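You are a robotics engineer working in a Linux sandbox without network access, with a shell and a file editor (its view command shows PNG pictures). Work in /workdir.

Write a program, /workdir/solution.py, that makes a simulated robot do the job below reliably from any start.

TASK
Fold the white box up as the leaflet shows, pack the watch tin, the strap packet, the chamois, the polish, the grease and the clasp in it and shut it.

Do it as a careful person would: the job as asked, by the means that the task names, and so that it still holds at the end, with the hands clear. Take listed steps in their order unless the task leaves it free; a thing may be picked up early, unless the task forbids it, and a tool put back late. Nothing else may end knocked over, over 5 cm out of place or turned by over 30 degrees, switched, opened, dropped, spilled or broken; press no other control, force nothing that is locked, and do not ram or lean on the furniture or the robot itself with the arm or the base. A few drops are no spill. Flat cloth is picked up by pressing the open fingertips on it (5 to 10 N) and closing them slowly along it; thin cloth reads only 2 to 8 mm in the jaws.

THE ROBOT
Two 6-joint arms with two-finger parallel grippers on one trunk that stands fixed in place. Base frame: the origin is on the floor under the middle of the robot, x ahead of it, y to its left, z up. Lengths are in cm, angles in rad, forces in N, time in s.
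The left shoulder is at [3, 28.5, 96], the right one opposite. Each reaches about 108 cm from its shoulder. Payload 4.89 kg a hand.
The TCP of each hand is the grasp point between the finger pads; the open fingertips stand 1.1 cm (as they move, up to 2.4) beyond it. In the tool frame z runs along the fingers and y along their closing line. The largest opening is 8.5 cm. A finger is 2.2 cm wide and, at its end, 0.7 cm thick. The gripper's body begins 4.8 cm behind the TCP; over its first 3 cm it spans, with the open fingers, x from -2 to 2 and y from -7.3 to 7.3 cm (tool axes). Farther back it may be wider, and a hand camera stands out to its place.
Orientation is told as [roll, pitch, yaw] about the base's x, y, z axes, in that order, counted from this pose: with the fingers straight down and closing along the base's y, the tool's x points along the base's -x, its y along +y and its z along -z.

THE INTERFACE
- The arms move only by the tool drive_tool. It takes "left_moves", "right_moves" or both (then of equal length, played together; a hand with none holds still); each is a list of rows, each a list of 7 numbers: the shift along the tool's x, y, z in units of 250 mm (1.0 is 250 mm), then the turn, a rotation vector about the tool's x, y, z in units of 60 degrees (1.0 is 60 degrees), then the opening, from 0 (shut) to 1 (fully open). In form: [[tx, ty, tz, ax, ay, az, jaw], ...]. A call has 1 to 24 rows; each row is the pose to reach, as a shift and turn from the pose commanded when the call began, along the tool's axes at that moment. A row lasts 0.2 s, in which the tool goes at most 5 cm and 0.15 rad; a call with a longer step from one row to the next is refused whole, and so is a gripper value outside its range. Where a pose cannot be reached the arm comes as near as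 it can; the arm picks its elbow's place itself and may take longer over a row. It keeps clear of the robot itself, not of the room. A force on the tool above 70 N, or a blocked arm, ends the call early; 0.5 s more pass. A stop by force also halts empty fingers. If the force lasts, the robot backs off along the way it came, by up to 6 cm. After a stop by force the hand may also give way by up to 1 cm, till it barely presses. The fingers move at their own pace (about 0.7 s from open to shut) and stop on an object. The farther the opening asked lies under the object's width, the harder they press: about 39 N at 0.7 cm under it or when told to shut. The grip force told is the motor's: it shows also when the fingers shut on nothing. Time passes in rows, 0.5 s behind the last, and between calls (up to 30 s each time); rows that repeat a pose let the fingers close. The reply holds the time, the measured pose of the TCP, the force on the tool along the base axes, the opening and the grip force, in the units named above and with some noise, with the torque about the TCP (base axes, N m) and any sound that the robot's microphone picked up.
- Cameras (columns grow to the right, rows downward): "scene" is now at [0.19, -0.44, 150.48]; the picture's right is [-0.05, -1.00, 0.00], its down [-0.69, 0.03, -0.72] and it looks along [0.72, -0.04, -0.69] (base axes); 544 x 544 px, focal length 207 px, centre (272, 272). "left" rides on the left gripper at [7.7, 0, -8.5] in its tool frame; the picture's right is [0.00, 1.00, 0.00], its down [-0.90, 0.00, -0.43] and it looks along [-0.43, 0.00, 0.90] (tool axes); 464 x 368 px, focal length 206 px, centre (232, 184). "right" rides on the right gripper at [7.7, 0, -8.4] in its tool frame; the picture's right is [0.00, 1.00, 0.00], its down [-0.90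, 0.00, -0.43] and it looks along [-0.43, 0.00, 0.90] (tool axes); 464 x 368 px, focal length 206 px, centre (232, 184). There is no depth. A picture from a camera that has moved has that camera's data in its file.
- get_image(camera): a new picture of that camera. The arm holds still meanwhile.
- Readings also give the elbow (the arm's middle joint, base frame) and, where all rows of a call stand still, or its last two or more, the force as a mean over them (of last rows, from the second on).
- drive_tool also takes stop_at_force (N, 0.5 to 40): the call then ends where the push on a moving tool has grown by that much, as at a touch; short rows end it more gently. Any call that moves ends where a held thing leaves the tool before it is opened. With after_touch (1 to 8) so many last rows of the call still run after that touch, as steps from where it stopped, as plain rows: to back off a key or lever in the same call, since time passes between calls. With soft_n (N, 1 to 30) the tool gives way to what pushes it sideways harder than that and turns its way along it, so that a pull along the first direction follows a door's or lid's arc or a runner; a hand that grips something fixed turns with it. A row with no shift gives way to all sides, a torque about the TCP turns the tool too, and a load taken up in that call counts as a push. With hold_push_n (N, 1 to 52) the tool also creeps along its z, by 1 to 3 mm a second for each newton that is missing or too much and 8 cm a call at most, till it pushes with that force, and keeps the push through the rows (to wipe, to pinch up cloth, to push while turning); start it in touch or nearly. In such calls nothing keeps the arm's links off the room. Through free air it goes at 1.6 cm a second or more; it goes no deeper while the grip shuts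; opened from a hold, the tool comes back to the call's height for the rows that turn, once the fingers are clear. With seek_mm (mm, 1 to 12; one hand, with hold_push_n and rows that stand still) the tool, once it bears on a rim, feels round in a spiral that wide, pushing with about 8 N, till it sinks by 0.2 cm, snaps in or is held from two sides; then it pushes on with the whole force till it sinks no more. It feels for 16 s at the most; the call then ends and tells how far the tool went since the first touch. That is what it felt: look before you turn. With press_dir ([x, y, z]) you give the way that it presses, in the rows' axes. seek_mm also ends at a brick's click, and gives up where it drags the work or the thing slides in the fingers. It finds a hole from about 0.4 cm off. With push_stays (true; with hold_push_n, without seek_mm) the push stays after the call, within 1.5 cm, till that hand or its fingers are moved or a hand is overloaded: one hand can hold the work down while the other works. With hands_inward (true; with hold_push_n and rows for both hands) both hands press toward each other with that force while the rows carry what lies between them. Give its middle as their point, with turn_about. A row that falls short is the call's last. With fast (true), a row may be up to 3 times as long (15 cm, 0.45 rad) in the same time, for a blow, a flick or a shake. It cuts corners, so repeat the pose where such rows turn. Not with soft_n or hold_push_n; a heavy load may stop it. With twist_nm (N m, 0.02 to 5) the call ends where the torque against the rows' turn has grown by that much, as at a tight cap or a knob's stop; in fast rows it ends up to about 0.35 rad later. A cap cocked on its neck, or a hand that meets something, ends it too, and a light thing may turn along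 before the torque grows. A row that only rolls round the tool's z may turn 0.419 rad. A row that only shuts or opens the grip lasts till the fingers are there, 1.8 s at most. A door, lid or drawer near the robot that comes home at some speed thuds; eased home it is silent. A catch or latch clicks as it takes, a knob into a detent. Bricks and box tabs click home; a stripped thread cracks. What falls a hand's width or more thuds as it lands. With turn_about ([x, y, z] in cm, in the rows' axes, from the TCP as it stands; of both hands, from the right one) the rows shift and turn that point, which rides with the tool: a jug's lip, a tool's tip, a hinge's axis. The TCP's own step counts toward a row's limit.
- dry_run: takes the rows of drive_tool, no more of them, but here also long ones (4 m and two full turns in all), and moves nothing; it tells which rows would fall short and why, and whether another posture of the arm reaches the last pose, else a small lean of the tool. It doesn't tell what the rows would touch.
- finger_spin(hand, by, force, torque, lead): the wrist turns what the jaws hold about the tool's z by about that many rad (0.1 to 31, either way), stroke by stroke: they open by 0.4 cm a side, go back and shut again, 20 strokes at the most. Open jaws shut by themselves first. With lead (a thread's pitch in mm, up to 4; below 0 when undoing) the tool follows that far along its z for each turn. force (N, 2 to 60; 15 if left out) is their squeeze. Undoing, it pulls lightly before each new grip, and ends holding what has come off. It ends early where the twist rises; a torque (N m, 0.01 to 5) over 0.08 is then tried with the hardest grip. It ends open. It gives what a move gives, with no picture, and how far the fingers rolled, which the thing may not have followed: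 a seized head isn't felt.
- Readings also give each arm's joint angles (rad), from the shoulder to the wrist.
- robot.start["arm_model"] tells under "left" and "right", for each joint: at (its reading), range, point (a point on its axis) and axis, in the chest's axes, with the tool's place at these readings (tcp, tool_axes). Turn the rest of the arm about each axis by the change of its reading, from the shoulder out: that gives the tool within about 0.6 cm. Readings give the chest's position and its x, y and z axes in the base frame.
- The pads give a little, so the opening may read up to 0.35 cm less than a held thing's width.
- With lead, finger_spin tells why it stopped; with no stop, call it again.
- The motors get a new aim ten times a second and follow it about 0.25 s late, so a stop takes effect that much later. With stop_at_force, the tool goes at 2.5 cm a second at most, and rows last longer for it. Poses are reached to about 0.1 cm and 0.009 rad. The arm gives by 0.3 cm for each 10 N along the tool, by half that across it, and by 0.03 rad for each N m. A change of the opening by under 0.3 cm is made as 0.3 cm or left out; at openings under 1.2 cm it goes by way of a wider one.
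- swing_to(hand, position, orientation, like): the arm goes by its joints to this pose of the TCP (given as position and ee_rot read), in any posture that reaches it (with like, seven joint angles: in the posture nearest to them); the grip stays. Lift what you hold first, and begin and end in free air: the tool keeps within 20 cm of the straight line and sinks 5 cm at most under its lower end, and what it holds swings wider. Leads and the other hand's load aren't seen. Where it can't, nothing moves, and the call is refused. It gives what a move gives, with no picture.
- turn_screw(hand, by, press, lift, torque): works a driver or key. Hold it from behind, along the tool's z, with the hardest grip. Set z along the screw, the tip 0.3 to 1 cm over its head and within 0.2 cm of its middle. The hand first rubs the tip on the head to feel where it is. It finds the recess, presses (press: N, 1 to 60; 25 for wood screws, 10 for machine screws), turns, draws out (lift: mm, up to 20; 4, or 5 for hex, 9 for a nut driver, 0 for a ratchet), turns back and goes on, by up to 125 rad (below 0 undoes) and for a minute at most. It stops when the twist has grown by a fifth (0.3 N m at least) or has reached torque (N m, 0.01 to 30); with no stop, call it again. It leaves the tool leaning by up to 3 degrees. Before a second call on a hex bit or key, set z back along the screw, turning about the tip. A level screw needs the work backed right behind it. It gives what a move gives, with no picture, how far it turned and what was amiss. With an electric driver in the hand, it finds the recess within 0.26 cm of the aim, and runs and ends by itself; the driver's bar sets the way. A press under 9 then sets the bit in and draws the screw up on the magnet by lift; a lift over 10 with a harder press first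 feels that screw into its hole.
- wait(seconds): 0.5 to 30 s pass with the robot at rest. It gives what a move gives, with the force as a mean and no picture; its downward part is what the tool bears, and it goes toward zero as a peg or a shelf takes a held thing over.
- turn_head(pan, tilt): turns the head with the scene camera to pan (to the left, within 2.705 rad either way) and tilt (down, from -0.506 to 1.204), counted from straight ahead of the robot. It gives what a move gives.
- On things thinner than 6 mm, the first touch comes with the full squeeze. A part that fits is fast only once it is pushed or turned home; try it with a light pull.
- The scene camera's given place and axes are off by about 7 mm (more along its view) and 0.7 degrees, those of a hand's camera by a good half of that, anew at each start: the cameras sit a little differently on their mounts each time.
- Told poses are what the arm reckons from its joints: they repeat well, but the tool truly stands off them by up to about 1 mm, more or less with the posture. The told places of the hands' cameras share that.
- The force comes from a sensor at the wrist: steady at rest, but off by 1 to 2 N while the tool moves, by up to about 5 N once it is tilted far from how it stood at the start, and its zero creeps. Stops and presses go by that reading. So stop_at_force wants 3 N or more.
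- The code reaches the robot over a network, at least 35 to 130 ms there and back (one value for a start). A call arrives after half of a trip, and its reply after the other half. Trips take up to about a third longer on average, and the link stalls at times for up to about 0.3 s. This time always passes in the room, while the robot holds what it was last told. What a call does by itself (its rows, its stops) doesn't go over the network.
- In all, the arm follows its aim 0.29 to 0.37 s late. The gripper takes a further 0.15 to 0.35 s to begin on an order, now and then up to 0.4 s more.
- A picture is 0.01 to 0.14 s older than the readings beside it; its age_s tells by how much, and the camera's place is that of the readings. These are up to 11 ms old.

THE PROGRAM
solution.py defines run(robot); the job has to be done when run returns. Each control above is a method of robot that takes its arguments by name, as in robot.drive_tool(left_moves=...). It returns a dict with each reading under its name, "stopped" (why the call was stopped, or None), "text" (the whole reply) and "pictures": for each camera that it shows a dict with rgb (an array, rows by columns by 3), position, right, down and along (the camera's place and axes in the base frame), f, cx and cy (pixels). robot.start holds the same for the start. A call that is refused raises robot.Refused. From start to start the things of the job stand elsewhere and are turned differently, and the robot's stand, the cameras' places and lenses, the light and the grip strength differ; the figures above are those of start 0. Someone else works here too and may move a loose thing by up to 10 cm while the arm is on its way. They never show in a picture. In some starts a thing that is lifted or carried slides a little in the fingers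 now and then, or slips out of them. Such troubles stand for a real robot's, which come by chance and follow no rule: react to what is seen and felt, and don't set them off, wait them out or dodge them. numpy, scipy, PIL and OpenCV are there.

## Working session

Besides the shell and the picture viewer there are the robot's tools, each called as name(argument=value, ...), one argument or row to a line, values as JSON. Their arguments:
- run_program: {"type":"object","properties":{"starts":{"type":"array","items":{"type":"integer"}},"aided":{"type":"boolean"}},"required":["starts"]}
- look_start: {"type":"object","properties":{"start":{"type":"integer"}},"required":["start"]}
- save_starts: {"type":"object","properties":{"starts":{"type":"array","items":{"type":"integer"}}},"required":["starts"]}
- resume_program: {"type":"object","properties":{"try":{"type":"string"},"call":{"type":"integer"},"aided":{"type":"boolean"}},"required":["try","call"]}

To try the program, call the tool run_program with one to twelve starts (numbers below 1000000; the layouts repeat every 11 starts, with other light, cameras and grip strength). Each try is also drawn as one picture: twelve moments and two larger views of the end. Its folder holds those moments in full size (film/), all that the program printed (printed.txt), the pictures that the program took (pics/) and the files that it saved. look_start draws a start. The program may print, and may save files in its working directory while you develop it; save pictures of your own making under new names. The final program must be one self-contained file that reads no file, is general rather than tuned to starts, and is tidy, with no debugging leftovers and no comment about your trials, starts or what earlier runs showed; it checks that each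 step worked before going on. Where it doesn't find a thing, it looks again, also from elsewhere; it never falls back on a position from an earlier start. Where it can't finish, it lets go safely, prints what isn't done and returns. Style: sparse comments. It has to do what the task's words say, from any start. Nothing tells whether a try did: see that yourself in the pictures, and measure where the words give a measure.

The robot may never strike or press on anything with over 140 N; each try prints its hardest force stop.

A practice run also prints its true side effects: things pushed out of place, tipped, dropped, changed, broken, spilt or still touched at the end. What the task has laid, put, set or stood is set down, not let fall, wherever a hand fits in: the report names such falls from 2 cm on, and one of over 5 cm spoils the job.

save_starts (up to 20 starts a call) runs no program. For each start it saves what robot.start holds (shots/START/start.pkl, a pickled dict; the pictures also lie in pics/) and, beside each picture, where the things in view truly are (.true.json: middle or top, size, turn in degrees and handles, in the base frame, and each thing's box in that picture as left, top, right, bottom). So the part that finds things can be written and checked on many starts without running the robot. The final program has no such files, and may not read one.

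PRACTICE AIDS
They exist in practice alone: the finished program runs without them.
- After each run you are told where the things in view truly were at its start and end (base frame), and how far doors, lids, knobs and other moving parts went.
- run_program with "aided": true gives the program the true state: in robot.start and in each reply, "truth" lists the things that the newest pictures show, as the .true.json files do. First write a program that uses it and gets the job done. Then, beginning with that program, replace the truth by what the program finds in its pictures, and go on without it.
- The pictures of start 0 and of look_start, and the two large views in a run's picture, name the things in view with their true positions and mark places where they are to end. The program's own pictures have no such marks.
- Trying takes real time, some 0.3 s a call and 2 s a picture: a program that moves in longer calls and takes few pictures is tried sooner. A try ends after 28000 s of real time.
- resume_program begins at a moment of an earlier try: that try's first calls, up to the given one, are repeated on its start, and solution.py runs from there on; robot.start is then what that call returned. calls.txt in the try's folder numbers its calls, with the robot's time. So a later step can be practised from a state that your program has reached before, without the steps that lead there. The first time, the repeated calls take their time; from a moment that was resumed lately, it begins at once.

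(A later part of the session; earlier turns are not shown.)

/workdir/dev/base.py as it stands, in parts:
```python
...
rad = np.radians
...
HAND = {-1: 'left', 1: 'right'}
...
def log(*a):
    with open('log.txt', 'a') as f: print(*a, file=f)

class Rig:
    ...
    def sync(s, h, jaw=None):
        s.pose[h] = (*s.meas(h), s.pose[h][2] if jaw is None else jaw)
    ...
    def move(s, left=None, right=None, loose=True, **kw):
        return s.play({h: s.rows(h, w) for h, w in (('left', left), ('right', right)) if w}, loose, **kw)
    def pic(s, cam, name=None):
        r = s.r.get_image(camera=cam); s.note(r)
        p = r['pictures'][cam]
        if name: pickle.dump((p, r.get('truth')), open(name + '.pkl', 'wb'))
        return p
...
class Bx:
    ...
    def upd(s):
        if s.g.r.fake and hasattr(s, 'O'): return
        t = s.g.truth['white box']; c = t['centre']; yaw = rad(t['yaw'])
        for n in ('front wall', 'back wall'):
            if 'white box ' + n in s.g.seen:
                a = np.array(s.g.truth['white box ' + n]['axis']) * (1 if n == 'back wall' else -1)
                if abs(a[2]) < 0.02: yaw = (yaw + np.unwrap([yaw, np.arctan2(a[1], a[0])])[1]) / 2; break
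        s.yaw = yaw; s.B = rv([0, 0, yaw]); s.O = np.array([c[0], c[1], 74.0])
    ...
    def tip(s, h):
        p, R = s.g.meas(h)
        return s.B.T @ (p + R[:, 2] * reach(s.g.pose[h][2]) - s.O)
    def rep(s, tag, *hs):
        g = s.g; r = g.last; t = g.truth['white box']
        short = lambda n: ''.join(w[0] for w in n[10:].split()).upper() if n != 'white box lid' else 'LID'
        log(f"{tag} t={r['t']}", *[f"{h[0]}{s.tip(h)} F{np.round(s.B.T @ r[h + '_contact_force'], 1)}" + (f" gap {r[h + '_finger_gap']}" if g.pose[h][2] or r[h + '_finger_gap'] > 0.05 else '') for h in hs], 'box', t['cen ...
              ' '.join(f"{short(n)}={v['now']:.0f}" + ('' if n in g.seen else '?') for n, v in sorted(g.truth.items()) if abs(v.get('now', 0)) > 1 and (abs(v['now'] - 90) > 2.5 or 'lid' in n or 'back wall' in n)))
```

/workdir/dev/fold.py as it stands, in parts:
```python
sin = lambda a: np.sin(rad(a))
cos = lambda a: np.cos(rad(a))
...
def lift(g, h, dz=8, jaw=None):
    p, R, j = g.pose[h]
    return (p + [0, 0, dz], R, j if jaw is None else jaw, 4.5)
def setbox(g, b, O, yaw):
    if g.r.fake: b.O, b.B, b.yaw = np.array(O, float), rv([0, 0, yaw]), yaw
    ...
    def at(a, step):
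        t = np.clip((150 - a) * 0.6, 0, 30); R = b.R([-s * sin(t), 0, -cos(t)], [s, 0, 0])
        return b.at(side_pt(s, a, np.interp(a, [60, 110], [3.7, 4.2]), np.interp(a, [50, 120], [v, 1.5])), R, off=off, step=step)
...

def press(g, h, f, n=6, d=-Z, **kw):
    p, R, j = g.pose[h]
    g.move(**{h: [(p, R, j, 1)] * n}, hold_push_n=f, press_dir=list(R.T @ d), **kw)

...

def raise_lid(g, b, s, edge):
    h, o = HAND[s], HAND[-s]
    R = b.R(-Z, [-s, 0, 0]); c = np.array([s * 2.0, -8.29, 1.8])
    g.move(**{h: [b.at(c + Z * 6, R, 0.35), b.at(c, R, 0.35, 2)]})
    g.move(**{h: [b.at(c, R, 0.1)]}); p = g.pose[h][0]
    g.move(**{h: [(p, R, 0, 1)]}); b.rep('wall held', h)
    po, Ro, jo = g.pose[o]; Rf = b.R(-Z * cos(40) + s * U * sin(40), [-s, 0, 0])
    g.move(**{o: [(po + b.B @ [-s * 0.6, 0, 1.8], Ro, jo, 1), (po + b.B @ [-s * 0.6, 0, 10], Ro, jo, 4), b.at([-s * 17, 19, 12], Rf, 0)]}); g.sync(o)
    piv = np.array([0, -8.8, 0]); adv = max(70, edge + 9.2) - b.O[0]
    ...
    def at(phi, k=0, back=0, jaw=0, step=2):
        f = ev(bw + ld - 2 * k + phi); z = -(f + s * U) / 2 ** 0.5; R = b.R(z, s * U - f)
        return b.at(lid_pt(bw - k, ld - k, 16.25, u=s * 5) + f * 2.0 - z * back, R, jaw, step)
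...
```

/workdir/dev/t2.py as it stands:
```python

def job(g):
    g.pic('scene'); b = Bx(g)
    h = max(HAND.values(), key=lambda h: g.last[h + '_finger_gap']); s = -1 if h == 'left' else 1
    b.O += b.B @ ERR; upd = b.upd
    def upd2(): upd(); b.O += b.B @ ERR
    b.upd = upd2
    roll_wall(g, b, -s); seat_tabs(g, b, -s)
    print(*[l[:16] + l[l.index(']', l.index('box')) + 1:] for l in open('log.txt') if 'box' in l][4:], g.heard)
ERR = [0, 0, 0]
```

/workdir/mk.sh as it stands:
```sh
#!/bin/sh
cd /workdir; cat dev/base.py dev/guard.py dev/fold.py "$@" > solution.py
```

```bash
cd /workdir; cat > dev/t4.py <<'EOF'

def job(g):
    g.pic('scene'); b = Bx(g)
    h = min(HAND.values(), key=lambda h: g.last[h + '_finger_gap']); s = -1 if h == 'left' else 1
    c = b.tip(h); R = b.R(-Z * cos(55) - s * U * sin(55), -s * U)
    g.move(**{h: [b.at([c[0] - s * 1.5, c[1], 3.3], R, 0.16, 0.3)]}); g.pic('scene'); b.rep('pose', h)
    for f, j, n in ((10, 0.16, 9), (10, 0.09, 6), (25, 0.09, 6), (40, 0.09, 6), (10, 0.09, 5), (10, 0.16, 6), (20, 0.16, 5), (20, 0, 6), (45, 0, 6), (15, 0.16, 6)):
        p, R, _ = g.pose[h]
        g.move(**{h: [(p, R, j, 1)] * n}, hold_push_n=f, press_dir=list(R.T @ -Z)); g.pic('scene'); b.rep(f'push {f} {j}', h)
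        if 'click' in g.heard: break
    print(open('log.txt').read())
EOF
./mk.sh dev/t4.py
```

```text
(no output)
```

resume_program(
  try="040_start6",
  call=76,
  aided=true,
)

```text
start 6: the program ran to its end; ended at 179 s after 23 calls; force stops 0; side effects: post box is still touched; post box roll is still touched; post box left side is still touched; picture: runs/042_start6/film.png
truly, at the start (base frame, cm): white box middle [79.2, -5.7, 74.1], turned -6.0 degrees; watch tin middle [74.2, -40.2, 75.1], turned -82.0 degrees; white box inside top [79.2, -5.5, 74.3], turned -6.0 degrees; strap packet middle [96.9, -36.1, 74.9], turned -95.0 degrees; chamois middle [81.0, 47.2, 74.8], turned 127.0 degrees; polish middle [73.4, -31.4, 74.9], turned 178.0 degrees; grease middle [87.7, 30.2, 74.9], turned 180.0 degrees; clasp middle [69.9, 29.9, 74.8], turned -81.0 degrees; white box left front ear middle [65.5, -15.5, 74.1], turned to -0.0 degrees (shut 90.0, open 0.0); white box inner wall middle [77.4, -22.1, 74.1], turned to -0.0 degrees (shut 90.0, open 0.0); white box wall top middle [77.7, -19.4, 74.1], turned to -0.0 degrees (shut 90.0, open 0.0); white box front wall middle [78.0, -16.7, 74.1], turned to -0.0 degrees (shut 90.0, open 0.0); white box left side middle [66.7, -4.3, 74.1], turned to 0.0 degrees (shut 90.0, open 0.0); white box left lid wing middle [70.0, 17.4, 74.1], turned to 0.0 degrees (shut 90.0, open 0.0); white box left back ear middle [67.9, 6.7, 74.1], turned to 0.0 degrees (shut 90.0, open 0.0); white box lid middle [81.5, 15.8, 74.1], turned to 0.0 degrees (shut 90.0, open 0.0)
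truly, at the end (base frame, cm): white box middle [64.0, -0.2, 74.1], turned -89.0 degrees; watch tin middle [74.2, -40.2, 75.1], turned -82.0 degrees; white box inside top [64.2, -0.2, 74.3], turned -89.0 degrees; strap packet middle [96.9, -36.1, 74.9], turned -95.0 degrees; clasp middle [68.2, 30.9, 74.8], turned -111.0 degrees; white box inner wall middle [56.1, -0.3, 76.8], turned to 106.6 degrees (shut 90.0, open 0.0); white box front wall middle [55.4, -0.3, 76.6], turned to 89.7 degrees (shut 90.0, open 0.0); white box wall top middle [55.7, -0.3, 79.1], turned to 72.2 degrees (shut 90.0, open 0.0); white box left back ear middle [72.3, 7.3, 76.5], turned to 89.0 degrees (shut 90.0, open 0.0); white box left side middle [63.9, 9.8, 76.6], turned to 91.8 degrees (shut 90.0, open 0.0); white box back wall middle [75.1, -0.1, 74.1], turned to 0.0 degrees (shut 90.0, open 0.0); white box right back ear middle [72.5, -7.6, 76.6], turned to 89.1 degrees (shut 90.0, open 0.0); white box lid middle [85.7, 0.1, 74.1], turned to -0.0 degrees (shut 90.0, open 0.0); white box right lid wing middle [86.1, -11.5, 74.2], turned to 0.3 degrees (shut 90.0, open 0.0); white box lid flap middle [95.8, 0.2, 74.1], turned to 0.0 degrees (shut 90.0, open 0.0); leaflet middle [108.9, 1.9, 87.3], turned -87.0 degrees
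truly, parts that move: white box left front ear turns from 90 (shut) to 0 (open) degrees: -0 at the start, -0 to 90 on the way, 89.6 at the end; white box inner wall turns from 90 (shut) to 0 (open) degrees: -0 at the start, -0 to 111.5 on the way, 106.6 at the end; white box wall top turns from 90 (shut) to 0 (open) degrees: -0 at the start, -0 to 72.2 on the way, 72.2 at the end; white box front wall turns from 90 (shut) to 0 (open) degrees: -0 at the start, -0.1 to 90.5 on the way, 89.7 at the end; white box left side turns from 90 (shut) to 0 (open) degrees: 0 at the start, 0 to 92 on the way, 91.8 at the end; white box left lid wing turns from 90 (shut) to 0 (open) degrees: 0 at the start, 0 to 0 on the way, 0 at the end; white box left back ear turns from 90 (shut) to 0 (open) degrees: 0 at the start, 0 to 89 on the way, 89 at the end; white box lid turns from 90 (shut) to 0 (open) degrees: 0 at the start, 0 to 0 on the way, -0 at the end
pose t=156.4 r[ 0.44 -8.19  3.23] F[-0.4  5.3 -2.2] gap 1.44 box [64.0, -0.2, 74.1] -89.0  IW=106 WT=63
push 10 0.16 t=159.0 r[ 0.41 -8.19  1.99] F[-2.8  4.2  8.7] gap 1.44 box [64.0, -0.2, 74.1] -89.0  IW=107 WT=66
push 10 0.09 t=162.0 r[ 0.39 -8.35  1.96] F[ 0.7 -0.6  9.8] gap 0.97 box [64.0, -0.2, 74.1] -89.0  IW=112 WT=68
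push 25 0.09 t=164.0 r[ 0.38 -8.34  1.93] F[ 0.5 -3.4 23.4] gap 0.97 box [64.0, -0.2, 74.1] -89.0  IW=110 WT=69
push 40 0.09 t=166.0 r[ 0.42 -8.35  1.82] F[-0.5 -6.1 40.6] gap 0.99 box [64.0, -0.2, 74.1] -89.0  IW=107 WT=72
push 10 0.09 t=168.0 r[ 0.43 -8.35  1.81] F[-0.1 -0.4  7.7] gap 0.97 box [64.0, -0.2, 74.1] -89.0  IW=108 WT=72
push 10 0.16 t=170.6 r[ 0.39 -8.28  1.92] F[-2.8  1.4 10.2] gap 1.32 box [64.0, -0.2, 74.1] -89.0  IW=107 WT=72
push 20 0.16 t=172.4 r[ 0.41 -8.24  1.81] F[-2.6 -0.7 18.5] gap 1.32 box [64.0, -0.2, 74.1] -89.0  IW=107 WT=72
push 20 0 t=174.8 r[ 0.43 -8.34  1.78] F[ 0.6 -2.2 21.6] gap 0.97 box [64.0, -0.2, 74.1] -89.0  IW=108 WT=72
push 45 0 t=176.8 r[ 0.43 -8.33  1.78] F[-0.4 -5.8 46.3] gap 0.97 box [64.0, -0.2, 74.1] -89.0  IW=108 WT=72
push 15 0.16 t=179.0 r[ 0.38 -8.26  1.83] F[-1.1 -0.6 15.3] gap 1.32 box [64.0, -0.2, 74.1] -89.0  IW=107 WT=72
```

```bash
cd /workdir; sed -i 's/for f, j, n in (.*):/for f, j, n in ((10, 0.16, 9), (10, 0.09, 6), (25, 0.09, 6), (25, 0.16, 6), (32, 0.16, 5), (39, 0.16, 5), (46, 0.16, 5), (52, 0.16, 6)):/' dev/t4.py; ./mk.sh dev/t4.py; grep -n "for f, j" solution.py
```

```text
478:    for f, j, n in ((10, 0.16, 9), (10, 0.09, 6), (25, 0.09, 6), (25, 0.16, 6), (32, 0.16, 5), (39, 0.16, 5), (46, 0.16, 5), (52, 0.16, 6)):
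```

resume_program(
  try="040_start6",
  call=76,
  aided=true,
)

```text
start 6: the program ran to its end; ended at 170 s after 15 calls; force stops 0; side effects: post box is still touched; post box front is still touched; post box roll is still touched; post box left side is still touched; picture: runs/043_start6/film.png
truly, at the start (base frame, cm): white box middle [79.2, -5.7, 74.1], turned -6.0 degrees; watch tin middle [74.2, -40.2, 75.1], turned -82.0 degrees; white box inside top [79.2, -5.5, 74.3], turned -6.0 degrees; strap packet middle [96.9, -36.1, 74.9], turned -95.0 degrees; chamois middle [81.0, 47.2, 74.8], turned 127.0 degrees; polish middle [73.4, -31.4, 74.9], turned 178.0 degrees; grease middle [87.7, 30.2, 74.9], turned 180.0 degrees; clasp middle [69.9, 29.9, 74.8], turned -81.0 degrees; white box left front ear middle [65.5, -15.5, 74.1], turned to -0.0 degrees (shut 90.0, open 0.0); white box inner wall middle [77.4, -22.1, 74.1], turned to -0.0 degrees (shut 90.0, open 0.0); white box wall top middle [77.7, -19.4, 74.1], turned to -0.0 degrees (shut 90.0, open 0.0); white box front wall middle [78.0, -16.7, 74.1], turned to -0.0 degrees (shut 90.0, open 0.0); white box left side middle [66.7, -4.3, 74.1], turned to 0.0 degrees (shut 90.0, open 0.0); white box left lid wing middle [70.0, 17.4, 74.1], turned to 0.0 degrees (shut 90.0, open 0.0); white box left back ear middle [67.9, 6.7, 74.1], turned to 0.0 degrees (shut 90.0, open 0.0); white box lid middle [81.5, 15.8, 74.1], turned to 0.0 degrees (shut 90.0, open 0.0)
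truly, at the end (base frame, cm): white box middle [64.0, -0.2, 74.1], turned -89.0 degrees; watch tin middle [74.2, -40.2, 75.1], turned -82.0 degrees; white box inside top [64.2, -0.2, 74.3], turned -89.0 degrees; strap packet middle [96.9, -36.1, 74.9], turned -95.0 degrees; clasp middle [68.2, 30.9, 74.8], turned -111.0 degrees; white box inner wall middle [56.1, -0.3, 76.6], turned to 90.5 degrees (shut 90.0, open 0.0); white box front wall middle [55.4, -0.4, 76.6], turned to 90.1 degrees (shut 90.0, open 0.0); white box wall top middle [55.7, -0.3, 79.0], turned to 88.7 degrees (shut 90.0, open 0.0); white box left back ear middle [72.3, 7.3, 76.5], turned to 89.0 degrees (shut 90.0, open 0.0); white box left side middle [63.9, 9.9, 76.6], turned to 91.6 degrees (shut 90.0, open 0.0); white box back wall middle [75.1, -0.1, 74.2], turned to -0.0 degrees (shut 90.0, open 0.0); white box right back ear middle [72.5, -7.6, 76.6], turned to 89.1 degrees (shut 90.0, open 0.0); white box lid middle [85.6, 0.1, 74.2], turned to -0.0 degrees (shut 90.0, open 0.0); white box right lid wing middle [86.1, -11.5, 74.2], turned to 0.3 degrees (shut 90.0, open 0.0); white box lid flap middle [95.8, 0.2, 74.2], turned to 0.0 degrees (shut 90.0, open 0.0); leaflet middle [108.9, 1.9, 87.3], turned -87.0 degrees
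truly, parts that move: white box left front ear turns from 90 (shut) to 0 (open) degrees: -0 at the start, -0 to -0 on the way, -0 at the end; white box inner wall turns from 90 (shut) to 0 (open) degrees: -0 at the start, -0 to 111.5 on the way, 90.5 at the end; white box wall top turns from 90 (shut) to 0 (open) degrees: -0 at the start, -0 to 88.7 on the way, 88.7 at the end; white box front wall turns from 90 (shut) to 0 (open) degrees: -0 at the start, -0 to 90.1 on the way, 90.1 at the end; white box left side turns from 90 (shut) to 0 (open) degrees: 0 at the start, 0 to 91.9 on the way, 91.6 at the end; white box left lid wing turns from 90 (shut) to 0 (open) degrees: 0 at the start, 0 to 0 on the way, 0 at the end; white box left back ear turns from 90 (shut) to 0 (open) degrees: 0 at the start, 0 to 89 on the way, 89 at the end; white box lid turns from 90 (shut) to 0 (open) degrees: 0 at the start, 0 to 0 on the way, -0 at the end
pose t=156.4 r[ 0.44 -8.19  3.23] F[-0.4  5.3 -2.2] gap 1.44 box [64.0, -0.2, 74.1] -89.0  IW=106 WT=63
push 10 0.16 t=159.0 r[ 0.41 -8.19  1.99] F[-2.8  4.2  8.7] gap 1.44 box [64.0, -0.2, 74.1] -89.0  IW=107 WT=66
push 10 0.09 t=162.0 r[ 0.39 -8.35  1.96] F[ 0.7 -0.6  9.8] gap 0.97 box [64.0, -0.2, 74.1] -89.0  IW=112 WT=68
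push 25 0.09 t=164.0 r[ 0.38 -8.34  1.93] F[ 0.3 -3.5 23.4] gap 0.97 box [64.0, -0.2, 74.1] -89.0  IW=110 WT=69
push 25 0.16 t=166.4 r[ 0.45 -8.22  1.74] F[-1.2 -2.4 23.3] gap 1.4 box [64.0, -0.2, 74.1] -89.0  IW=107 WT=72
push 32 0.16 t=168.2 r[ 0.49 -8.21  1.69] F[-1.7 -0.5 30.7] gap 1.4 box [64.0, -0.2, 74.1] -89.0  IW=106 WT=73
TEXT ['heard: click, click']
push 39 0.16 t=170.1 r[ 0.48 -8.13  1.49] F[ 0.3  0.2 37.8] gap 1.4 box [64.0, -0.2, 74.1] -89.0
```

```bash
cd /workdir; python3 - <<'EOF'
s=open('dev/fold.py').read()
a=s.index("def press(g, h, f"); b=s.index("def raise_lid")
new='''def press(g, h, f, n=6, d=-Z, jaw=None, **kw):
    p, R, j = g.pose[h]
    g.move(**{h: [(p, R, j if jaw is None else jaw, 1)] * n}, hold_push_n=f, press_dir=list(R.T @ d), **kw)

def seat_tabs(g, b, s):
    h = HAND[s]; c = b.tip(h)
    R = b.R(-Z * cos(55) - s * U * sin(55), -s * U)
    g.move(**{h: [b.at([s * 0.4, c[1], 3.0], R, 0.16, 0.3)]})
    g.heard = ''
    for f, j, n in ((10, 0.16, 8), (22, 0.09, 6), (25, 0.16, 6), (42, 0.16, 6), (52, 0.16, 6), (10, 0.16, 5), (15, 0, 6), (30, 0.16, 6), (52, 0.16, 8)):
        press(g, h, f, n, jaw=j); g.pic('scene'); b.rep(f'push {f}', h)
        if 'click' in g.heard: break
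    g.move(**{h: [b.at([0, c[1], 3.6], R, 0.25, 0.6)]})
    g.move(**{h: [lift(g, h, 6)]}); g.sync(h)
    g.pic('scene'); b.upd(); b.rep('seated')

'''
s=s[:a]+new+s[b:]
s=s.replace("""    p, R, j = g.pose[h]
    g.move(**{h: [(p, R, 0.09, 0.3)] * 5}); g.pic('scene'); b.rep('pinch', h)
""","")
open('dev/fold.py','w').write(s)
EOF
sed -i 's/^ERR = .*/ERR = [0.2, 0.18, 0]/' dev/t2.py; ./mk.sh dev/t2.py
```

```text
(no output)
```

resume_program(
  try="039_start6",
  call=48,
  aided=true,
)

```text
start 6: the program ran to its end; ended at 168 s after 40 calls; force stops 0; side effects: post box is still touched; post box left side is still touched; picture: runs/044_start6/film.png
truly, at the start (base frame, cm): white box middle [79.2, -5.7, 74.1], turned -6.0 degrees; watch tin middle [74.2, -40.2, 75.1], turned -82.0 degrees; white box inside top [79.2, -5.5, 74.3], turned -6.0 degrees; strap packet middle [96.9, -36.1, 74.9], turned -95.0 degrees; chamois middle [81.0, 47.2, 74.8], turned 127.0 degrees; polish middle [73.4, -31.4, 74.9], turned 178.0 degrees; grease middle [87.7, 30.2, 74.9], turned 180.0 degrees; clasp middle [69.9, 29.9, 74.8], turned -81.0 degrees; white box left front ear middle [65.5, -15.5, 74.1], turned to -0.0 degrees (shut 90.0, open 0.0); white box inner wall middle [77.4, -22.1, 74.1], turned to -0.0 degrees (shut 90.0, open 0.0); white box wall top middle [77.7, -19.4, 74.1], turned to -0.0 degrees (shut 90.0, open 0.0); white box front wall middle [78.0, -16.7, 74.1], turned to -0.0 degrees (shut 90.0, open 0.0); white box left side middle [66.7, -4.3, 74.1], turned to 0.0 degrees (shut 90.0, open 0.0); white box left lid wing middle [70.0, 17.4, 74.1], turned to 0.0 degrees (shut 90.0, open 0.0); white box left back ear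 middle [67.9, 6.7, 74.1], turned to 0.0 degrees (shut 90.0, open 0.0); white box lid middle [81.5, 15.8, 74.1], turned to 0.0 degrees (shut 90.0, open 0.0)
truly, at the end (base frame, cm): white box middle [64.1, -0.3, 74.1], turned -89.0 degrees; watch tin middle [74.2, -40.2, 75.1], turned -82.0 degrees; white box inside top [64.3, -0.3, 74.3], turned -89.0 degrees; strap packet middle [96.9, -36.1, 74.9], turned -95.0 degrees; chamois middle [81.0, 47.2, 74.8], turned 127.0 degrees; clasp middle [68.2, 30.9, 74.8], turned -111.0 degrees; white box left back ear middle [72.4, 7.3, 76.5], turned to 89.0 degrees (shut 90.0, open 0.0); white box left side middle [63.9, 9.8, 76.6], turned to 91.6 degrees (shut 90.0, open 0.0); white box wall top middle [55.8, -0.4, 79.0], turned to 89.2 degrees (shut 90.0, open 0.0); white box inner wall middle [56.2, -0.4, 76.6], turned to 89.9 degrees (shut 90.0, open 0.0); white box front wall middle [55.5, -0.4, 76.6], turned to 90.1 degrees (shut 90.0, open 0.0); white box back wall middle [75.2, -0.1, 74.1], turned to 0.0 degrees (shut 90.0, open 0.0); white box right back ear middle [72.6, -7.6, 76.6], turned to 89.1 degrees (shut 90.0, open 0.0); white box lid middle [85.7, 0.1, 74.2], turned to -0.0 degrees (shut 90.0, open 0.0); white box right lid wing middle [86.3, -11.4, 74.2], turned to 0.3 degrees (shut 90.0, open 0.0); white box lid flap middle [95.8, 0.3, 74.2], turned to 0.0 degrees (shut 90.0, open 0.0)
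truly, parts that move: white box left front ear turns from 90 (shut) to 0 (open) degrees: -0 at the start, -0 to 89.4 on the way, 89.4 at the end; white box inner wall turns from 90 (shut) to 0 (open) degrees: -0 at the start, -0 to 111 on the way, 89.9 at the end; white box wall top turns from 90 (shut) to 0 (open) degrees: -0 at the start, -0 to 89.2 on the way, 89.2 at the end; white box front wall turns from 90 (shut) to 0 (open) degrees: -0 at the start, -0.1 to 90.5 on the way, 90.1 at the end; white box left side turns from 90 (shut) to 0 (open) degrees: 0 at the start, 0 to 92 on the way, 91.6 at the end; white box left lid wing turns from 90 (shut) to 0 (open) degrees: 0 at the start, 0 to 0 on the way, 0 at the end; white box left back ear turns from 90 (shut) to 0 (open) degrees: 0 at the start, 0 to 89 on the way, 89 at the end; white box lid turns from 90 (shut) to 0 (open) degrees: 0 at the start, 0 to 0 on the way, -0 at the end
roll 80 t=135.4  -89.0  IW=12 WT=63
 turned t=140.6 r -89.0  IW=10 WT=69
 paired t=143.2 r -89.0  IW=8 WT=72
 roll 120 t=146.9 -89.0  IW=34 WT=74
 roll 150 t=149.8 -89.0  IW=68 WT=73
 roll 165 t=151.2 -89.0  IW=85 WT=72
 roll 180 t=153.2 -89.0  IW=110 WT=64
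 push 10 t=158.6  -89.0  IW=106 WT=67
 push 22 t=161.2  -89.0  IW=111 WT=69
 push 25 t=163.4  -89.0  IW=107 WT=72
 push 42 t=165.4  -89.0  
 seated t=168.3 b -89.0  
 heard: click, click
```

```bash
cd /workdir; sed -i 's/^ERR = .*/ERR = [-0.2, -0.18, 0]/' dev/t2.py; ./mk.sh dev/t2.py
```

```text
(no output)
```

resume_program(
  try="039_start6",
  call=48,
  aided=true,
)

```text
start 6: the program ran to its end; ended at 179 s after 49 calls; force stops 0; side effects: post box is still touched; post box left side is still touched; picture: runs/045_start6/film.png
truly, at the start (base frame, cm): white box middle [79.2, -5.7, 74.1], turned -6.0 degrees; watch tin middle [74.2, -40.2, 75.1], turned -82.0 degrees; white box inside top [79.2, -5.5, 74.3], turned -6.0 degrees; strap packet middle [96.9, -36.1, 74.9], turned -95.0 degrees; chamois middle [81.0, 47.2, 74.8], turned 127.0 degrees; polish middle [73.4, -31.4, 74.9], turned 178.0 degrees; grease middle [87.7, 30.2, 74.9], turned 180.0 degrees; clasp middle [69.9, 29.9, 74.8], turned -81.0 degrees; white box left front ear middle [65.5, -15.5, 74.1], turned to -0.0 degrees (shut 90.0, open 0.0); white box inner wall middle [77.4, -22.1, 74.1], turned to -0.0 degrees (shut 90.0, open 0.0); white box wall top middle [77.7, -19.4, 74.1], turned to -0.0 degrees (shut 90.0, open 0.0); white box front wall middle [78.0, -16.7, 74.1], turned to -0.0 degrees (shut 90.0, open 0.0); white box left side middle [66.7, -4.3, 74.1], turned to 0.0 degrees (shut 90.0, open 0.0); white box left lid wing middle [70.0, 17.4, 74.1], turned to 0.0 degrees (shut 90.0, open 0.0); white box left back ear middle [67.9, 6.7, 74.1], turned to 0.0 degrees (shut 90.0, open 0.0); white box lid middle [81.5, 15.8, 74.1], turned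 to 0.0 degrees (shut 90.0, open 0.0)
truly, at the end (base frame, cm): white box middle [64.0, -0.2, 74.1], turned -89.0 degrees; watch tin middle [74.2, -40.2, 75.1], turned -82.0 degrees; white box inside top [64.2, -0.2, 74.3], turned -89.0 degrees; strap packet middle [96.9, -36.1, 74.9], turned -95.0 degrees; chamois middle [81.0, 47.2, 74.8], turned 127.0 degrees; grease middle [87.7, 30.2, 74.9], turned 180.0 degrees; clasp middle [68.2, 30.9, 74.8], turned -111.0 degrees; white box left back ear middle [72.3, 7.3, 76.4], turned to 89.0 degrees (shut 90.0, open 0.0); white box inner wall middle [54.6, -0.3, 79.5], turned to 64.1 degrees (shut 90.0, open 0.0); white box left side middle [63.9, 9.9, 76.6], turned to 92.0 degrees (shut 90.0, open 0.0); white box wall top middle [52.4, -0.3, 78.3], turned to 42.2 degrees (shut 90.0, open 0.0); white box back wall middle [75.1, -0.1, 74.1], turned to 0.1 degrees (shut 90.0, open 0.0); white box right back ear middle [72.5, -7.9, 76.9], turned to 89.1 degrees (shut 90.0, open 0.0); white box lid middle [85.6, 0.0, 74.2], turned to -0.1 degrees (shut 90.0, open 0.0); white box right lid wing middle [86.1, -11.5, 74.2], turned to 0.3 degrees (shut 90.0, open 0.0); white box lid flap middle [95.7, 0.1, 74.2], turned to 0.0 degrees (shut 90.0, open 0.0)
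truly, parts that move: white box left front ear turns from 90 (shut) to 0 (open) degrees: -0 at the start, -0 to 89.3 on the way, 89.3 at the end; white box inner wall turns from 90 (shut) to 0 (open) degrees: -0 at the start, -0 to 110.6 on the way, 64.1 at the end; white box wall top turns from 90 (shut) to 0 (open) degrees: -0 at the start, -0 to 75.4 on the way, 42.2 at the end; white box front wall turns from 90 (shut) to 0 (open) degrees: -0 at the start, -0.1 to 90.5 on the way, 51.7 at the end; white box left side turns from 90 (shut) to 0 (open) degrees: 0 at the start, 0 to 92 on the way, 92 at the end; white box left lid wing turns from 90 (shut) to 0 (open) degrees: 0 at the start, 0 to 0 on the way, 0 at the end; white box left back ear turns from 90 (shut) to 0 (open) degrees: 0 at the start, 0 to 89 on the way, 89 at the end; white box lid turns from 90 (shut) to 0 (open) degrees: 0 at the start, -0.1 to 0 on the way, -0.1 at the end
roll 80 t=135.5  -89.0  IW=12 WT=63
 turned t=141.1 r -89.0  IW=9 WT=68
 paired t=143.7 r -89.0  IW=8 WT=70
 roll 120 t=148.3 -89.0  IW=42 WT=74
 roll 150 t=150.3 -89.0  IW=72 WT=75
 roll 165 t=151.7 -89.0  IW=87 WT=75
 roll 180 t=153.1 -89.0  IW=102 WT=71
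 push 10 t=158.7  -89.0  IW=104 WT=69
 push 22 t=161.1  -89.0  IW=107 WT=70
 push 25 t=163.1  -89.0  IW=107 WT=70
 push 42 t=165.1  -89.0  IW=107 WT=70
 push 52 t=167.1  -89.0  IW=107 WT=70
 push 10 t=168.9  -89.0  IW=107 WT=70
 push 15 t=171.5  -89.0  IW=111 WT=70
 push 30 t=174.1  -89.0  IW=109 WT=69
 push 52 t=176.5  -89.0  IW=109 WT=70
 seated t=179.4 b -89.0  FW=52 IW=64 RFE=84 RS=82 WT=42
```

```bash
cd /workdir; cat runs/045_start6/log.txt | tail -12 | cut -c1-200; grep -n "" runs/045_start6/calls.txt | sed -n '70,80p'
python3 - <<'EOF'
s=open('/workdir/dev/base.py').read()
s=s.replace("""        log(f"{tag} t={r['t']}",""","""        A = np.cumsum([g.truth.get('white box ' + n, {}).get('now', 0) for n in ('front wall', 'wall top', 'inner wall')])
        if 240 < A[2] and abs(A[1] - A[0] - 88) > 4: tag += ' FW %.1f foot %.2f %.2f' % (A[0], -np.cos(rad(A)) @ [4.8, 0.72, 4.9], 0.15 + np.sin(rad(A)) @ [4.8, 0.72, 4.9])
        log(f"{tag} t={r['t']}",""")
open('/workdir/dev/base.py','w').write(s)
EOF
```

```text
roll 165 t=151.7 r[ 1.78 -7.9   2.71] F[0.7 0.1 5. ] gap 1.64 box [64.0, -0.2, 74.1] -89.0  IW=87 WT=75
roll 180 t=153.1 r[ 1.8  -8.06  2.61] F[-2.2  6.9  0.8] gap 1.25 box [64.0, -0.2, 74.1] -89.0  IW=102 WT=71
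push 10 t=158.7 r[ 0.45 -8.03  2.06] F[-1.6  3.2  7.3] gap 1.4 box [64.0, -0.2, 74.1] -89.0  IW=104 WT=69
push 22 t=161.1 r[ 0.46 -8.16  1.96] F[ 1.4 -1.7 21.7] gap 1.16 box [64.0, -0.2, 74.1] -89.0  IW=107 WT=70
push 25 t=163.1 r[ 0.52 -8.02  1.8 ] F[-0.2  0.8 24.4] gap 1.36 box [64.0, -0.2, 74.1] -89.0  IW=107 WT=70
push 42 t=165.1 r[ 0.58 -7.99  1.66] F[ 0.9 -2.3 42. ] gap 1.36 box [64.0, -0.2, 74.1] -89.0  IW=107 WT=70
push 52 t=167.1 r[ 0.61 -7.99  1.58] F[-0.1 -4.  53.6] gap 1.4 box [64.0, -0.2, 74.1] -89.0  IW=107 WT=70
push 10 t=168.9 r[ 0.51 -8.04  1.88] F[-2.7  2.9 11.6] gap 1.36 box [64.0, -0.2, 74.1] -89.0  IW=107 WT=70
push 15 t=171.5 r[ 0.51 -8.2   1.91] F[-1.2 -4.9 19.8] gap 0.92 box [64.0, -0.2, 74.1] -89.0  IW=111 WT=70
push 30 t=174.1 r[ 0.55 -8.05  1.75] F[-3.3 -3.7 29. ] gap 1.32 box [64.0, -0.2, 74.1] -89.0  IW=109 WT=69
push 52 t=176.5 r[ 0.64 -8.    1.56] F[-0.8 -5.6 50.8] gap 1.32 box [64.0, -0.2, 74.1] -89.0  IW=109 WT=70
seated t=179.4 box [64.0, -0.2, 74.1] -89.0  FW=52 IW=64 RFE=84 RS=82 WT=42
70:70 150.3 s drive_tool
71:71 150.4 s get_image
72:72 151.7 s drive_tool
73:73 151.8 s get_image
74:74 153.1 s drive_tool
75:75 153.2 s get_image
76:76 156.4 s drive_tool
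77:77 158.7 s drive_tool
78:78 158.7 s get_image
79:79 161.1 s drive_tool
80:80 161.1 s get_image
```

```bash
cd /workdir; python3 - <<'EOF'
s=open('dev/fold.py').read()
a=s.index("def seat_tabs"); b=s.index("def raise_lid")
new='''def seat_tabs(g, b, s):
    h = HAND[s]
    R = b.R(-Z * cos(55) - s * U * sin(55), -s * U)
    g.heard = ''
    for v in (-8.05, -7.85, -8.25):
        g.move(**{h: [b.at([s * 0.4, v, 2.8], R, 0.16, 0.3)]})
        for f, j, n in ((8, 0.16, 7), (8, 0.05, 6), (22, 0.05, 4), (25, 0.16, 6), (42, 0.16, 6), (52, 0.16, 6)):
            press(g, h, f, n, jaw=j); g.pic('scene'); b.rep(f'push {f}', h)
            if 'click' in g.heard: break
        if 'click' in g.heard: break
    g.move(**{h: [b.at([0, -8.3, 3.6], R, 0.25, 0.6)]})
    g.move(**{h: [lift(g, h, 6)]}); g.sync(h)
    g.pic('scene'); b.upd(); b.rep('seated')

'''
s=s[:a]+new+s[b:]
open('dev/fold.py','w').write(s)
EOF
cat > dev/t4.py <<'EOF'

def job(g):
    g.pic('scene'); b = Bx(g); b.O += b.B @ ERR
    h = min(HAND.values(), key=lambda h: g.last[h + '_finger_gap']); s = -1 if h == 'left' else 1
    seat_tabs(g, b, s)
    print(open('log.txt').read())
ERR = [-0.2, -0.18, 0]
EOF
./mk.sh dev/t4.py
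```

```text
(no output)
```

resume_program(
  try="045_start6",
  call=75,
  aided=true,
)

```text
start 6: the program ran to its end; ended at 170 s after 15 calls; force stops 0; side effects: post box is still touched; post box left side is still touched; picture: runs/046_start6/film.png
truly, at the start (base frame, cm): white box middle [79.2, -5.7, 74.1], turned -6.0 degrees; watch tin middle [74.2, -40.2, 75.1], turned -82.0 degrees; white box inside top [79.2, -5.5, 74.3], turned -6.0 degrees; strap packet middle [96.9, -36.1, 74.9], turned -95.0 degrees; chamois middle [81.0, 47.2, 74.8], turned 127.0 degrees; polish middle [73.4, -31.4, 74.9], turned 178.0 degrees; grease middle [87.7, 30.2, 74.9], turned 180.0 degrees; clasp middle [69.9, 29.9, 74.8], turned -81.0 degrees; white box left front ear middle [65.5, -15.5, 74.1], turned to -0.0 degrees (shut 90.0, open 0.0); white box inner wall middle [77.4, -22.1, 74.1], turned to -0.0 degrees (shut 90.0, open 0.0); white box wall top middle [77.7, -19.4, 74.1], turned to -0.0 degrees (shut 90.0, open 0.0); white box front wall middle [78.0, -16.7, 74.1], turned to -0.0 degrees (shut 90.0, open 0.0); white box left side middle [66.7, -4.3, 74.1], turned to 0.0 degrees (shut 90.0, open 0.0); white box left lid wing middle [70.0, 17.4, 74.1], turned to 0.0 degrees (shut 90.0, open 0.0); white box left back ear middle [67.9, 6.7, 74.1], turned to 0.0 degrees (shut 90.0, open 0.0); white box lid middle [81.5, 15.8, 74.1], turned to 0.0 degrees (shut 90.0, open 0.0)
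truly, at the end (base frame, cm): white box middle [64.0, -0.2, 74.1], turned -89.0 degrees; watch tin middle [74.2, -40.2, 75.1], turned -82.0 degrees; white box inside top [64.1, -0.2, 74.3], turned -89.0 degrees; strap packet middle [96.9, -36.1, 74.9], turned -95.0 degrees; chamois middle [81.0, 47.2, 74.8], turned 127.0 degrees; clasp middle [68.2, 30.9, 74.8], turned -111.0 degrees; white box left back ear middle [72.3, 7.3, 76.5], turned to 89.0 degrees (shut 90.0, open 0.0); white box left side middle [63.9, 9.9, 76.6], turned to 91.6 degrees (shut 90.0, open 0.0); white box wall top middle [55.6, -0.3, 79.0], turned to 90.0 degrees (shut 90.0, open 0.0); white box inner wall middle [56.0, -0.3, 76.6], turned to 89.2 degrees (shut 90.0, open 0.0); white box front wall middle [55.3, -0.3, 76.6], turned to 89.4 degrees (shut 90.0, open 0.0); white box back wall middle [75.0, -0.1, 74.1], turned to 0.0 degrees (shut 90.0, open 0.0); white box right back ear middle [72.4, -7.6, 76.6], turned to 89.1 degrees (shut 90.0, open 0.0); white box lid middle [85.6, 0.0, 74.2], turned to -0.0 degrees (shut 90.0, open 0.0); white box right lid wing middle [86.0, -11.6, 74.2], turned to 0.3 degrees (shut 90.0, open 0.0); white box lid flap middle [95.7, 0.1, 74.2], turned to 0.0 degrees (shut 90.0, open 0.0)
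truly, parts that move: white box left front ear turns from 90 (shut) to 0 (open) degrees: -0 at the start, -0 to 90 on the way, 89.6 at the end; white box inner wall turns from 90 (shut) to 0 (open) degrees: -0 at the start, -0 to 110.6 on the way, 89.2 at the end; white box wall top turns from 90 (shut) to 0 (open) degrees: -0 at the start, -0 to 90 on the way, 90 at the end; white box front wall turns from 90 (shut) to 0 (open) degrees: -0 at the start, -0.1 to 90.5 on the way, 89.4 at the end; white box left side turns from 90 (shut) to 0 (open) degrees: 0 at the start, 0 to 92 on the way, 91.6 at the end; white box left lid wing turns from 90 (shut) to 0 (open) degrees: 0 at the start, 0 to 0 on the way, 0 at the end; white box left back ear turns from 90 (shut) to 0 (open) degrees: 0 at the start, 0 to 89 on the way, 89 at the end; white box lid turns from 90 (shut) to 0 (open) degrees: 0 at the start, 0 to 0 on the way, -0 at the end
push 8 FW 89.4 foot 1.19 0.33 t=157.5 r[ 0.49 -8.15  2.1 ] F[-0.5  6.9  3.5] gap 1.48 box [64.0, -0.2, 74.1] -89.0  IW=103 WT=71
push 8 FW 90.0 foot 0.67 0.30 t=160.7 r[ 0.47 -8.23  2.1 ] F[-2.8  3.9  8. ] gap 0.92 box [64.0, -0.2, 74.1] -89.0  IW=111 WT=70
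push 22 FW 90.0 foot 0.67 0.30 t=162.3 r[ 0.48 -8.23  2.1 ] F[-3.4  2.1 21.2] gap 0.92 box [64.0, -0.2, 74.1] -89.0  IW=111 WT=69
push 25 FW 89.6 foot 0.80 0.27 t=164.5 r[ 0.56 -8.23  1.81] F[-1.3  3.1 23.3] gap 1.32 box [64.0, -0.2, 74.1] -89.0  IW=106 WT=72
TEXT ['heard: click, click']
push 42 t=166.5 r[ 0.66 -8.14  1.5 ] F[-0.4  3.3 42.4] gap 1.32 box [64.0, -0.2, 74.1] -89.0  
seated t=169.4 box [64.0, -0.2, 74.1] -89.0
```

```bash
cd /workdir; cat tmp/show.py; ls runs | tail -20 | tr '\n' ' '; ls runs/037*/ runs/037*/pics | head -60 | tr '\n' ' '; ls shots/6/pics; python3 tmp/show.py tmp/m.png 1 3 0 shots/6/pics/*scene.png shots/6/pics/*left.png shots/6/pics/*right.png shots/9/pics/*scene.png shots/9/pics/*left.png shots/9/pics/*right.png
```

```text
import sys, pickle, numpy as np, cv2
def load(f):
    d=pickle.load(open(f,'rb')); return d[0] if isinstance(d,tuple) else d
if __name__=='__main__':
    out=sys.argv[1]; sc=float(sys.argv[2]); cols=int(sys.argv[3]); rot=int(sys.argv[4])
    ims=[]
    for f in sys.argv[5:]:
        im=load(f)['rgb'] if f.endswith('pkl') else cv2.imread(f)[:,:,::-1]
        if rot: im=im[::-1,::-1]
        im=cv2.resize(np.ascontiguousarray(im),None,fx=sc,fy=sc,interpolation=cv2.INTER_CUBIC)
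        cv2.putText(im,f.split('/')[-1],(5,18),0,0.55,(255,0,0),2)
        ims.append(im)
    H=max(i.shape[0] for i in ims); W=max(i.shape[1] for i in ims)
    ims=[np.pad(i,((0,H-i.shape[0]),(0,W-i.shape[1]),(0,0))) for i in ims]
    while len(ims)%cols: ims.append(np.zeros_like(ims[0]))
    cv2.imwrite(out,np.vstack([np.hstack(ims[i:i+cols]) for i in range(0,len(ims),cols)])[:,:,::-1])
028_start1 029_start1 030_start1 031_start1 032_start1 033_start1 034_start1 035_start1 036_start1 037_start1 039_start2 039_start6 039_start9 040_start6 041_start9 042_start6 043_start6 044_start6 045_start6 046_start6 runs/037_start1/: calls.txt end.pkl end2.pkl film film.png flap.pkl pics printed.txt s1.pkl s2.pkl s3.pkl s4.pkl s5.pkl s6.pkl solution.py w1.pkl w3.pkl w4.pkl w5.pkl w6.pkl  runs/037_start1/pics: 146_scene.json 146_scene.png 147_scene.json 147_scene.png 151_scene.json 151_scene.png 153_scene.json 153_scene.png 155_scene.json 155_scene.png 158_scene.json 158_scene.png 160_scene.json 160_scene.png 164_scene.json 164_scene.png 166_scene.json 166_scene.png 168_scene.json 168_scene.png 173_scene.json 173_scene.png 175_scene.json 175_scene.png 177_scene.json 177_scene.png 180_scene.json 180_scene.png 182_scene.json 182_scene.png 184_scene.json 184_scene.png 187_scene.json 187_scene.png 189_scene.json 189_scene.png 191_scene.json 000_left.json
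000_left.png
000_left.true.json
000_right.json
000_right.png
000_right.true.json
000_scene.json
000_scene.png
000_scene.true.json
```

View /workdir/tmp/m.png

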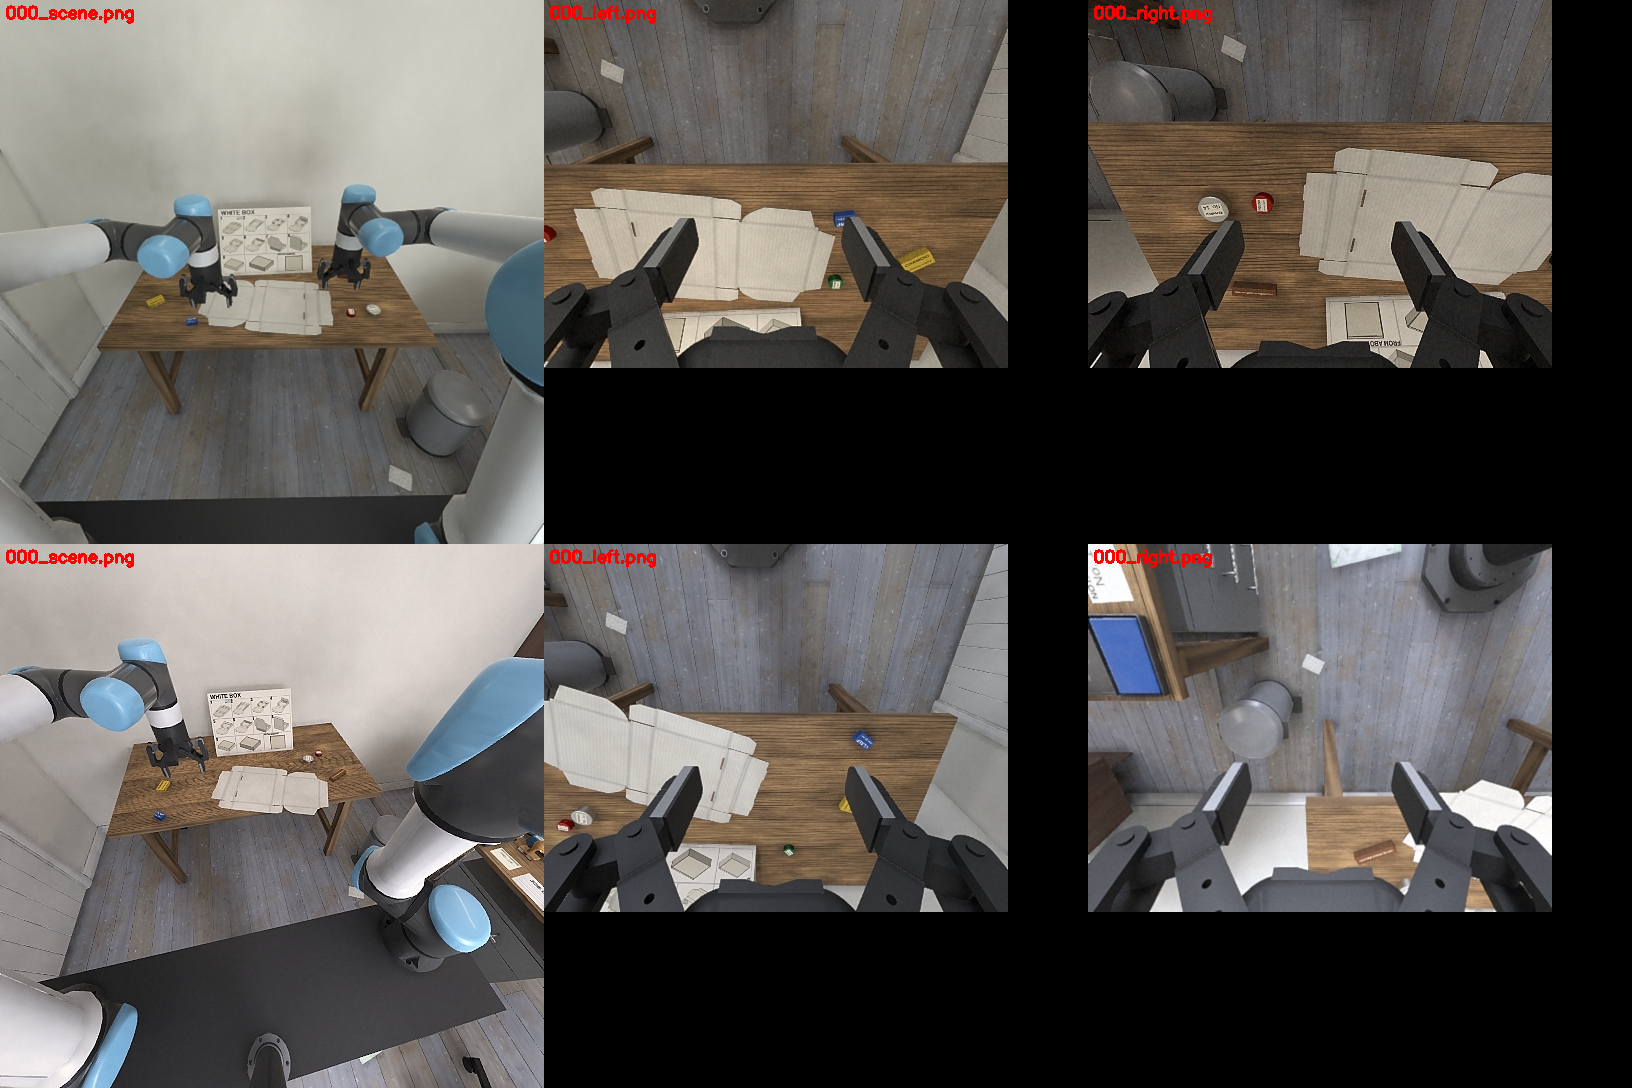

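```bash
cd /workdir; cat tmp/lay.py | head -50; python3 tmp/lay.py | head -30; ls tmp
```

```text
import pickle, numpy as np, cv2, json, glob
half=[(9.8,-18.7),(9.8,-13.8),(14.2,-13.8),(15,-12.3),(15,12.3),(14.2,13.8),(9.9,13.8),(12.3,15.3),(13.8,18.5),(13.8,27.6),(9.7,29.2),(9.3,29.7),(8.3,34)]
OUT=np.array(half+[(-u,v) for u,v in half[::-1]])
EDGE=[59,59,63,59,59,63,59,59,59,63,59]
def tr(P,c,yaw):
    cs,sn=np.cos(yaw),np.sin(yaw); return P@np.array([[cs,sn],[-sn,cs]])+c
S=4.2
def px(P): return np.c_[(62-P[:,1])*S,(116-P[:,0])*S].astype(np.int32)
ims=[]
for k in range(11):
    T={}
    for f in glob.glob(f'shots/{k}/pics/*.true.json'):
        d=json.load(open(f))
        for t in (d if isinstance(d,list) else d['things']): T[t['name']]=t
    im=np.full((int(76*S),int(124*S),3),255,np.uint8)
    b=T['white box']
    cv2.polylines(im,[px(tr(OUT,b['centre'][:2],np.radians(b['yaw'])))],1,(0,0,0),1)
    cv2.polylines(im,[px(tr(OUT,[EDGE[k]+3.6,b['centre'][1]*0+0],-np.pi/2))],1,(255,150,0),1)
    cv2.line(im,(0,int((116-EDGE[k])*S)),(2000,int((116-EDGE[k])*S)),(0,100,200))
    n=0
    for nm,t in T.items():
        if nm.startswith('white'): continue
        a,bb=t['size'][0]/2,t['size'][1]/2
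        cv2.fillPoly(im,[px(tr(np.array([[a,bb],[-a,bb],[-a,-bb],[a,-bb]]),t['centre'][:2],np.radians(t['yaw'])))],(0,0,255) if 'leaf' not in nm else (0,200,0))
        cv2.putText(im,nm[:3],tuple(px(np.array([t['centre'][:2]]))[0]+[8,-8]),0,0.4,(0,0,0)); n+=1
    cv2.putText(im,f'{k} n={n}',(4,16),0,0.5,(0,0,0)); cv2.rectangle(im,(0,0),(im.shape[1]-1,im.shape[0]-1),(0,0,0))
    ims.append(im)
ims.append(ims[0]*0)
cv2.imwrite('tmp/m.png',np.vstack([np.hstack(ims[i:i+3]) for i in range(0,12,3)]))
fold_v1.py
lay.py
m.png
m2.png
mont.py
ortho.py
show.py
top.py
```

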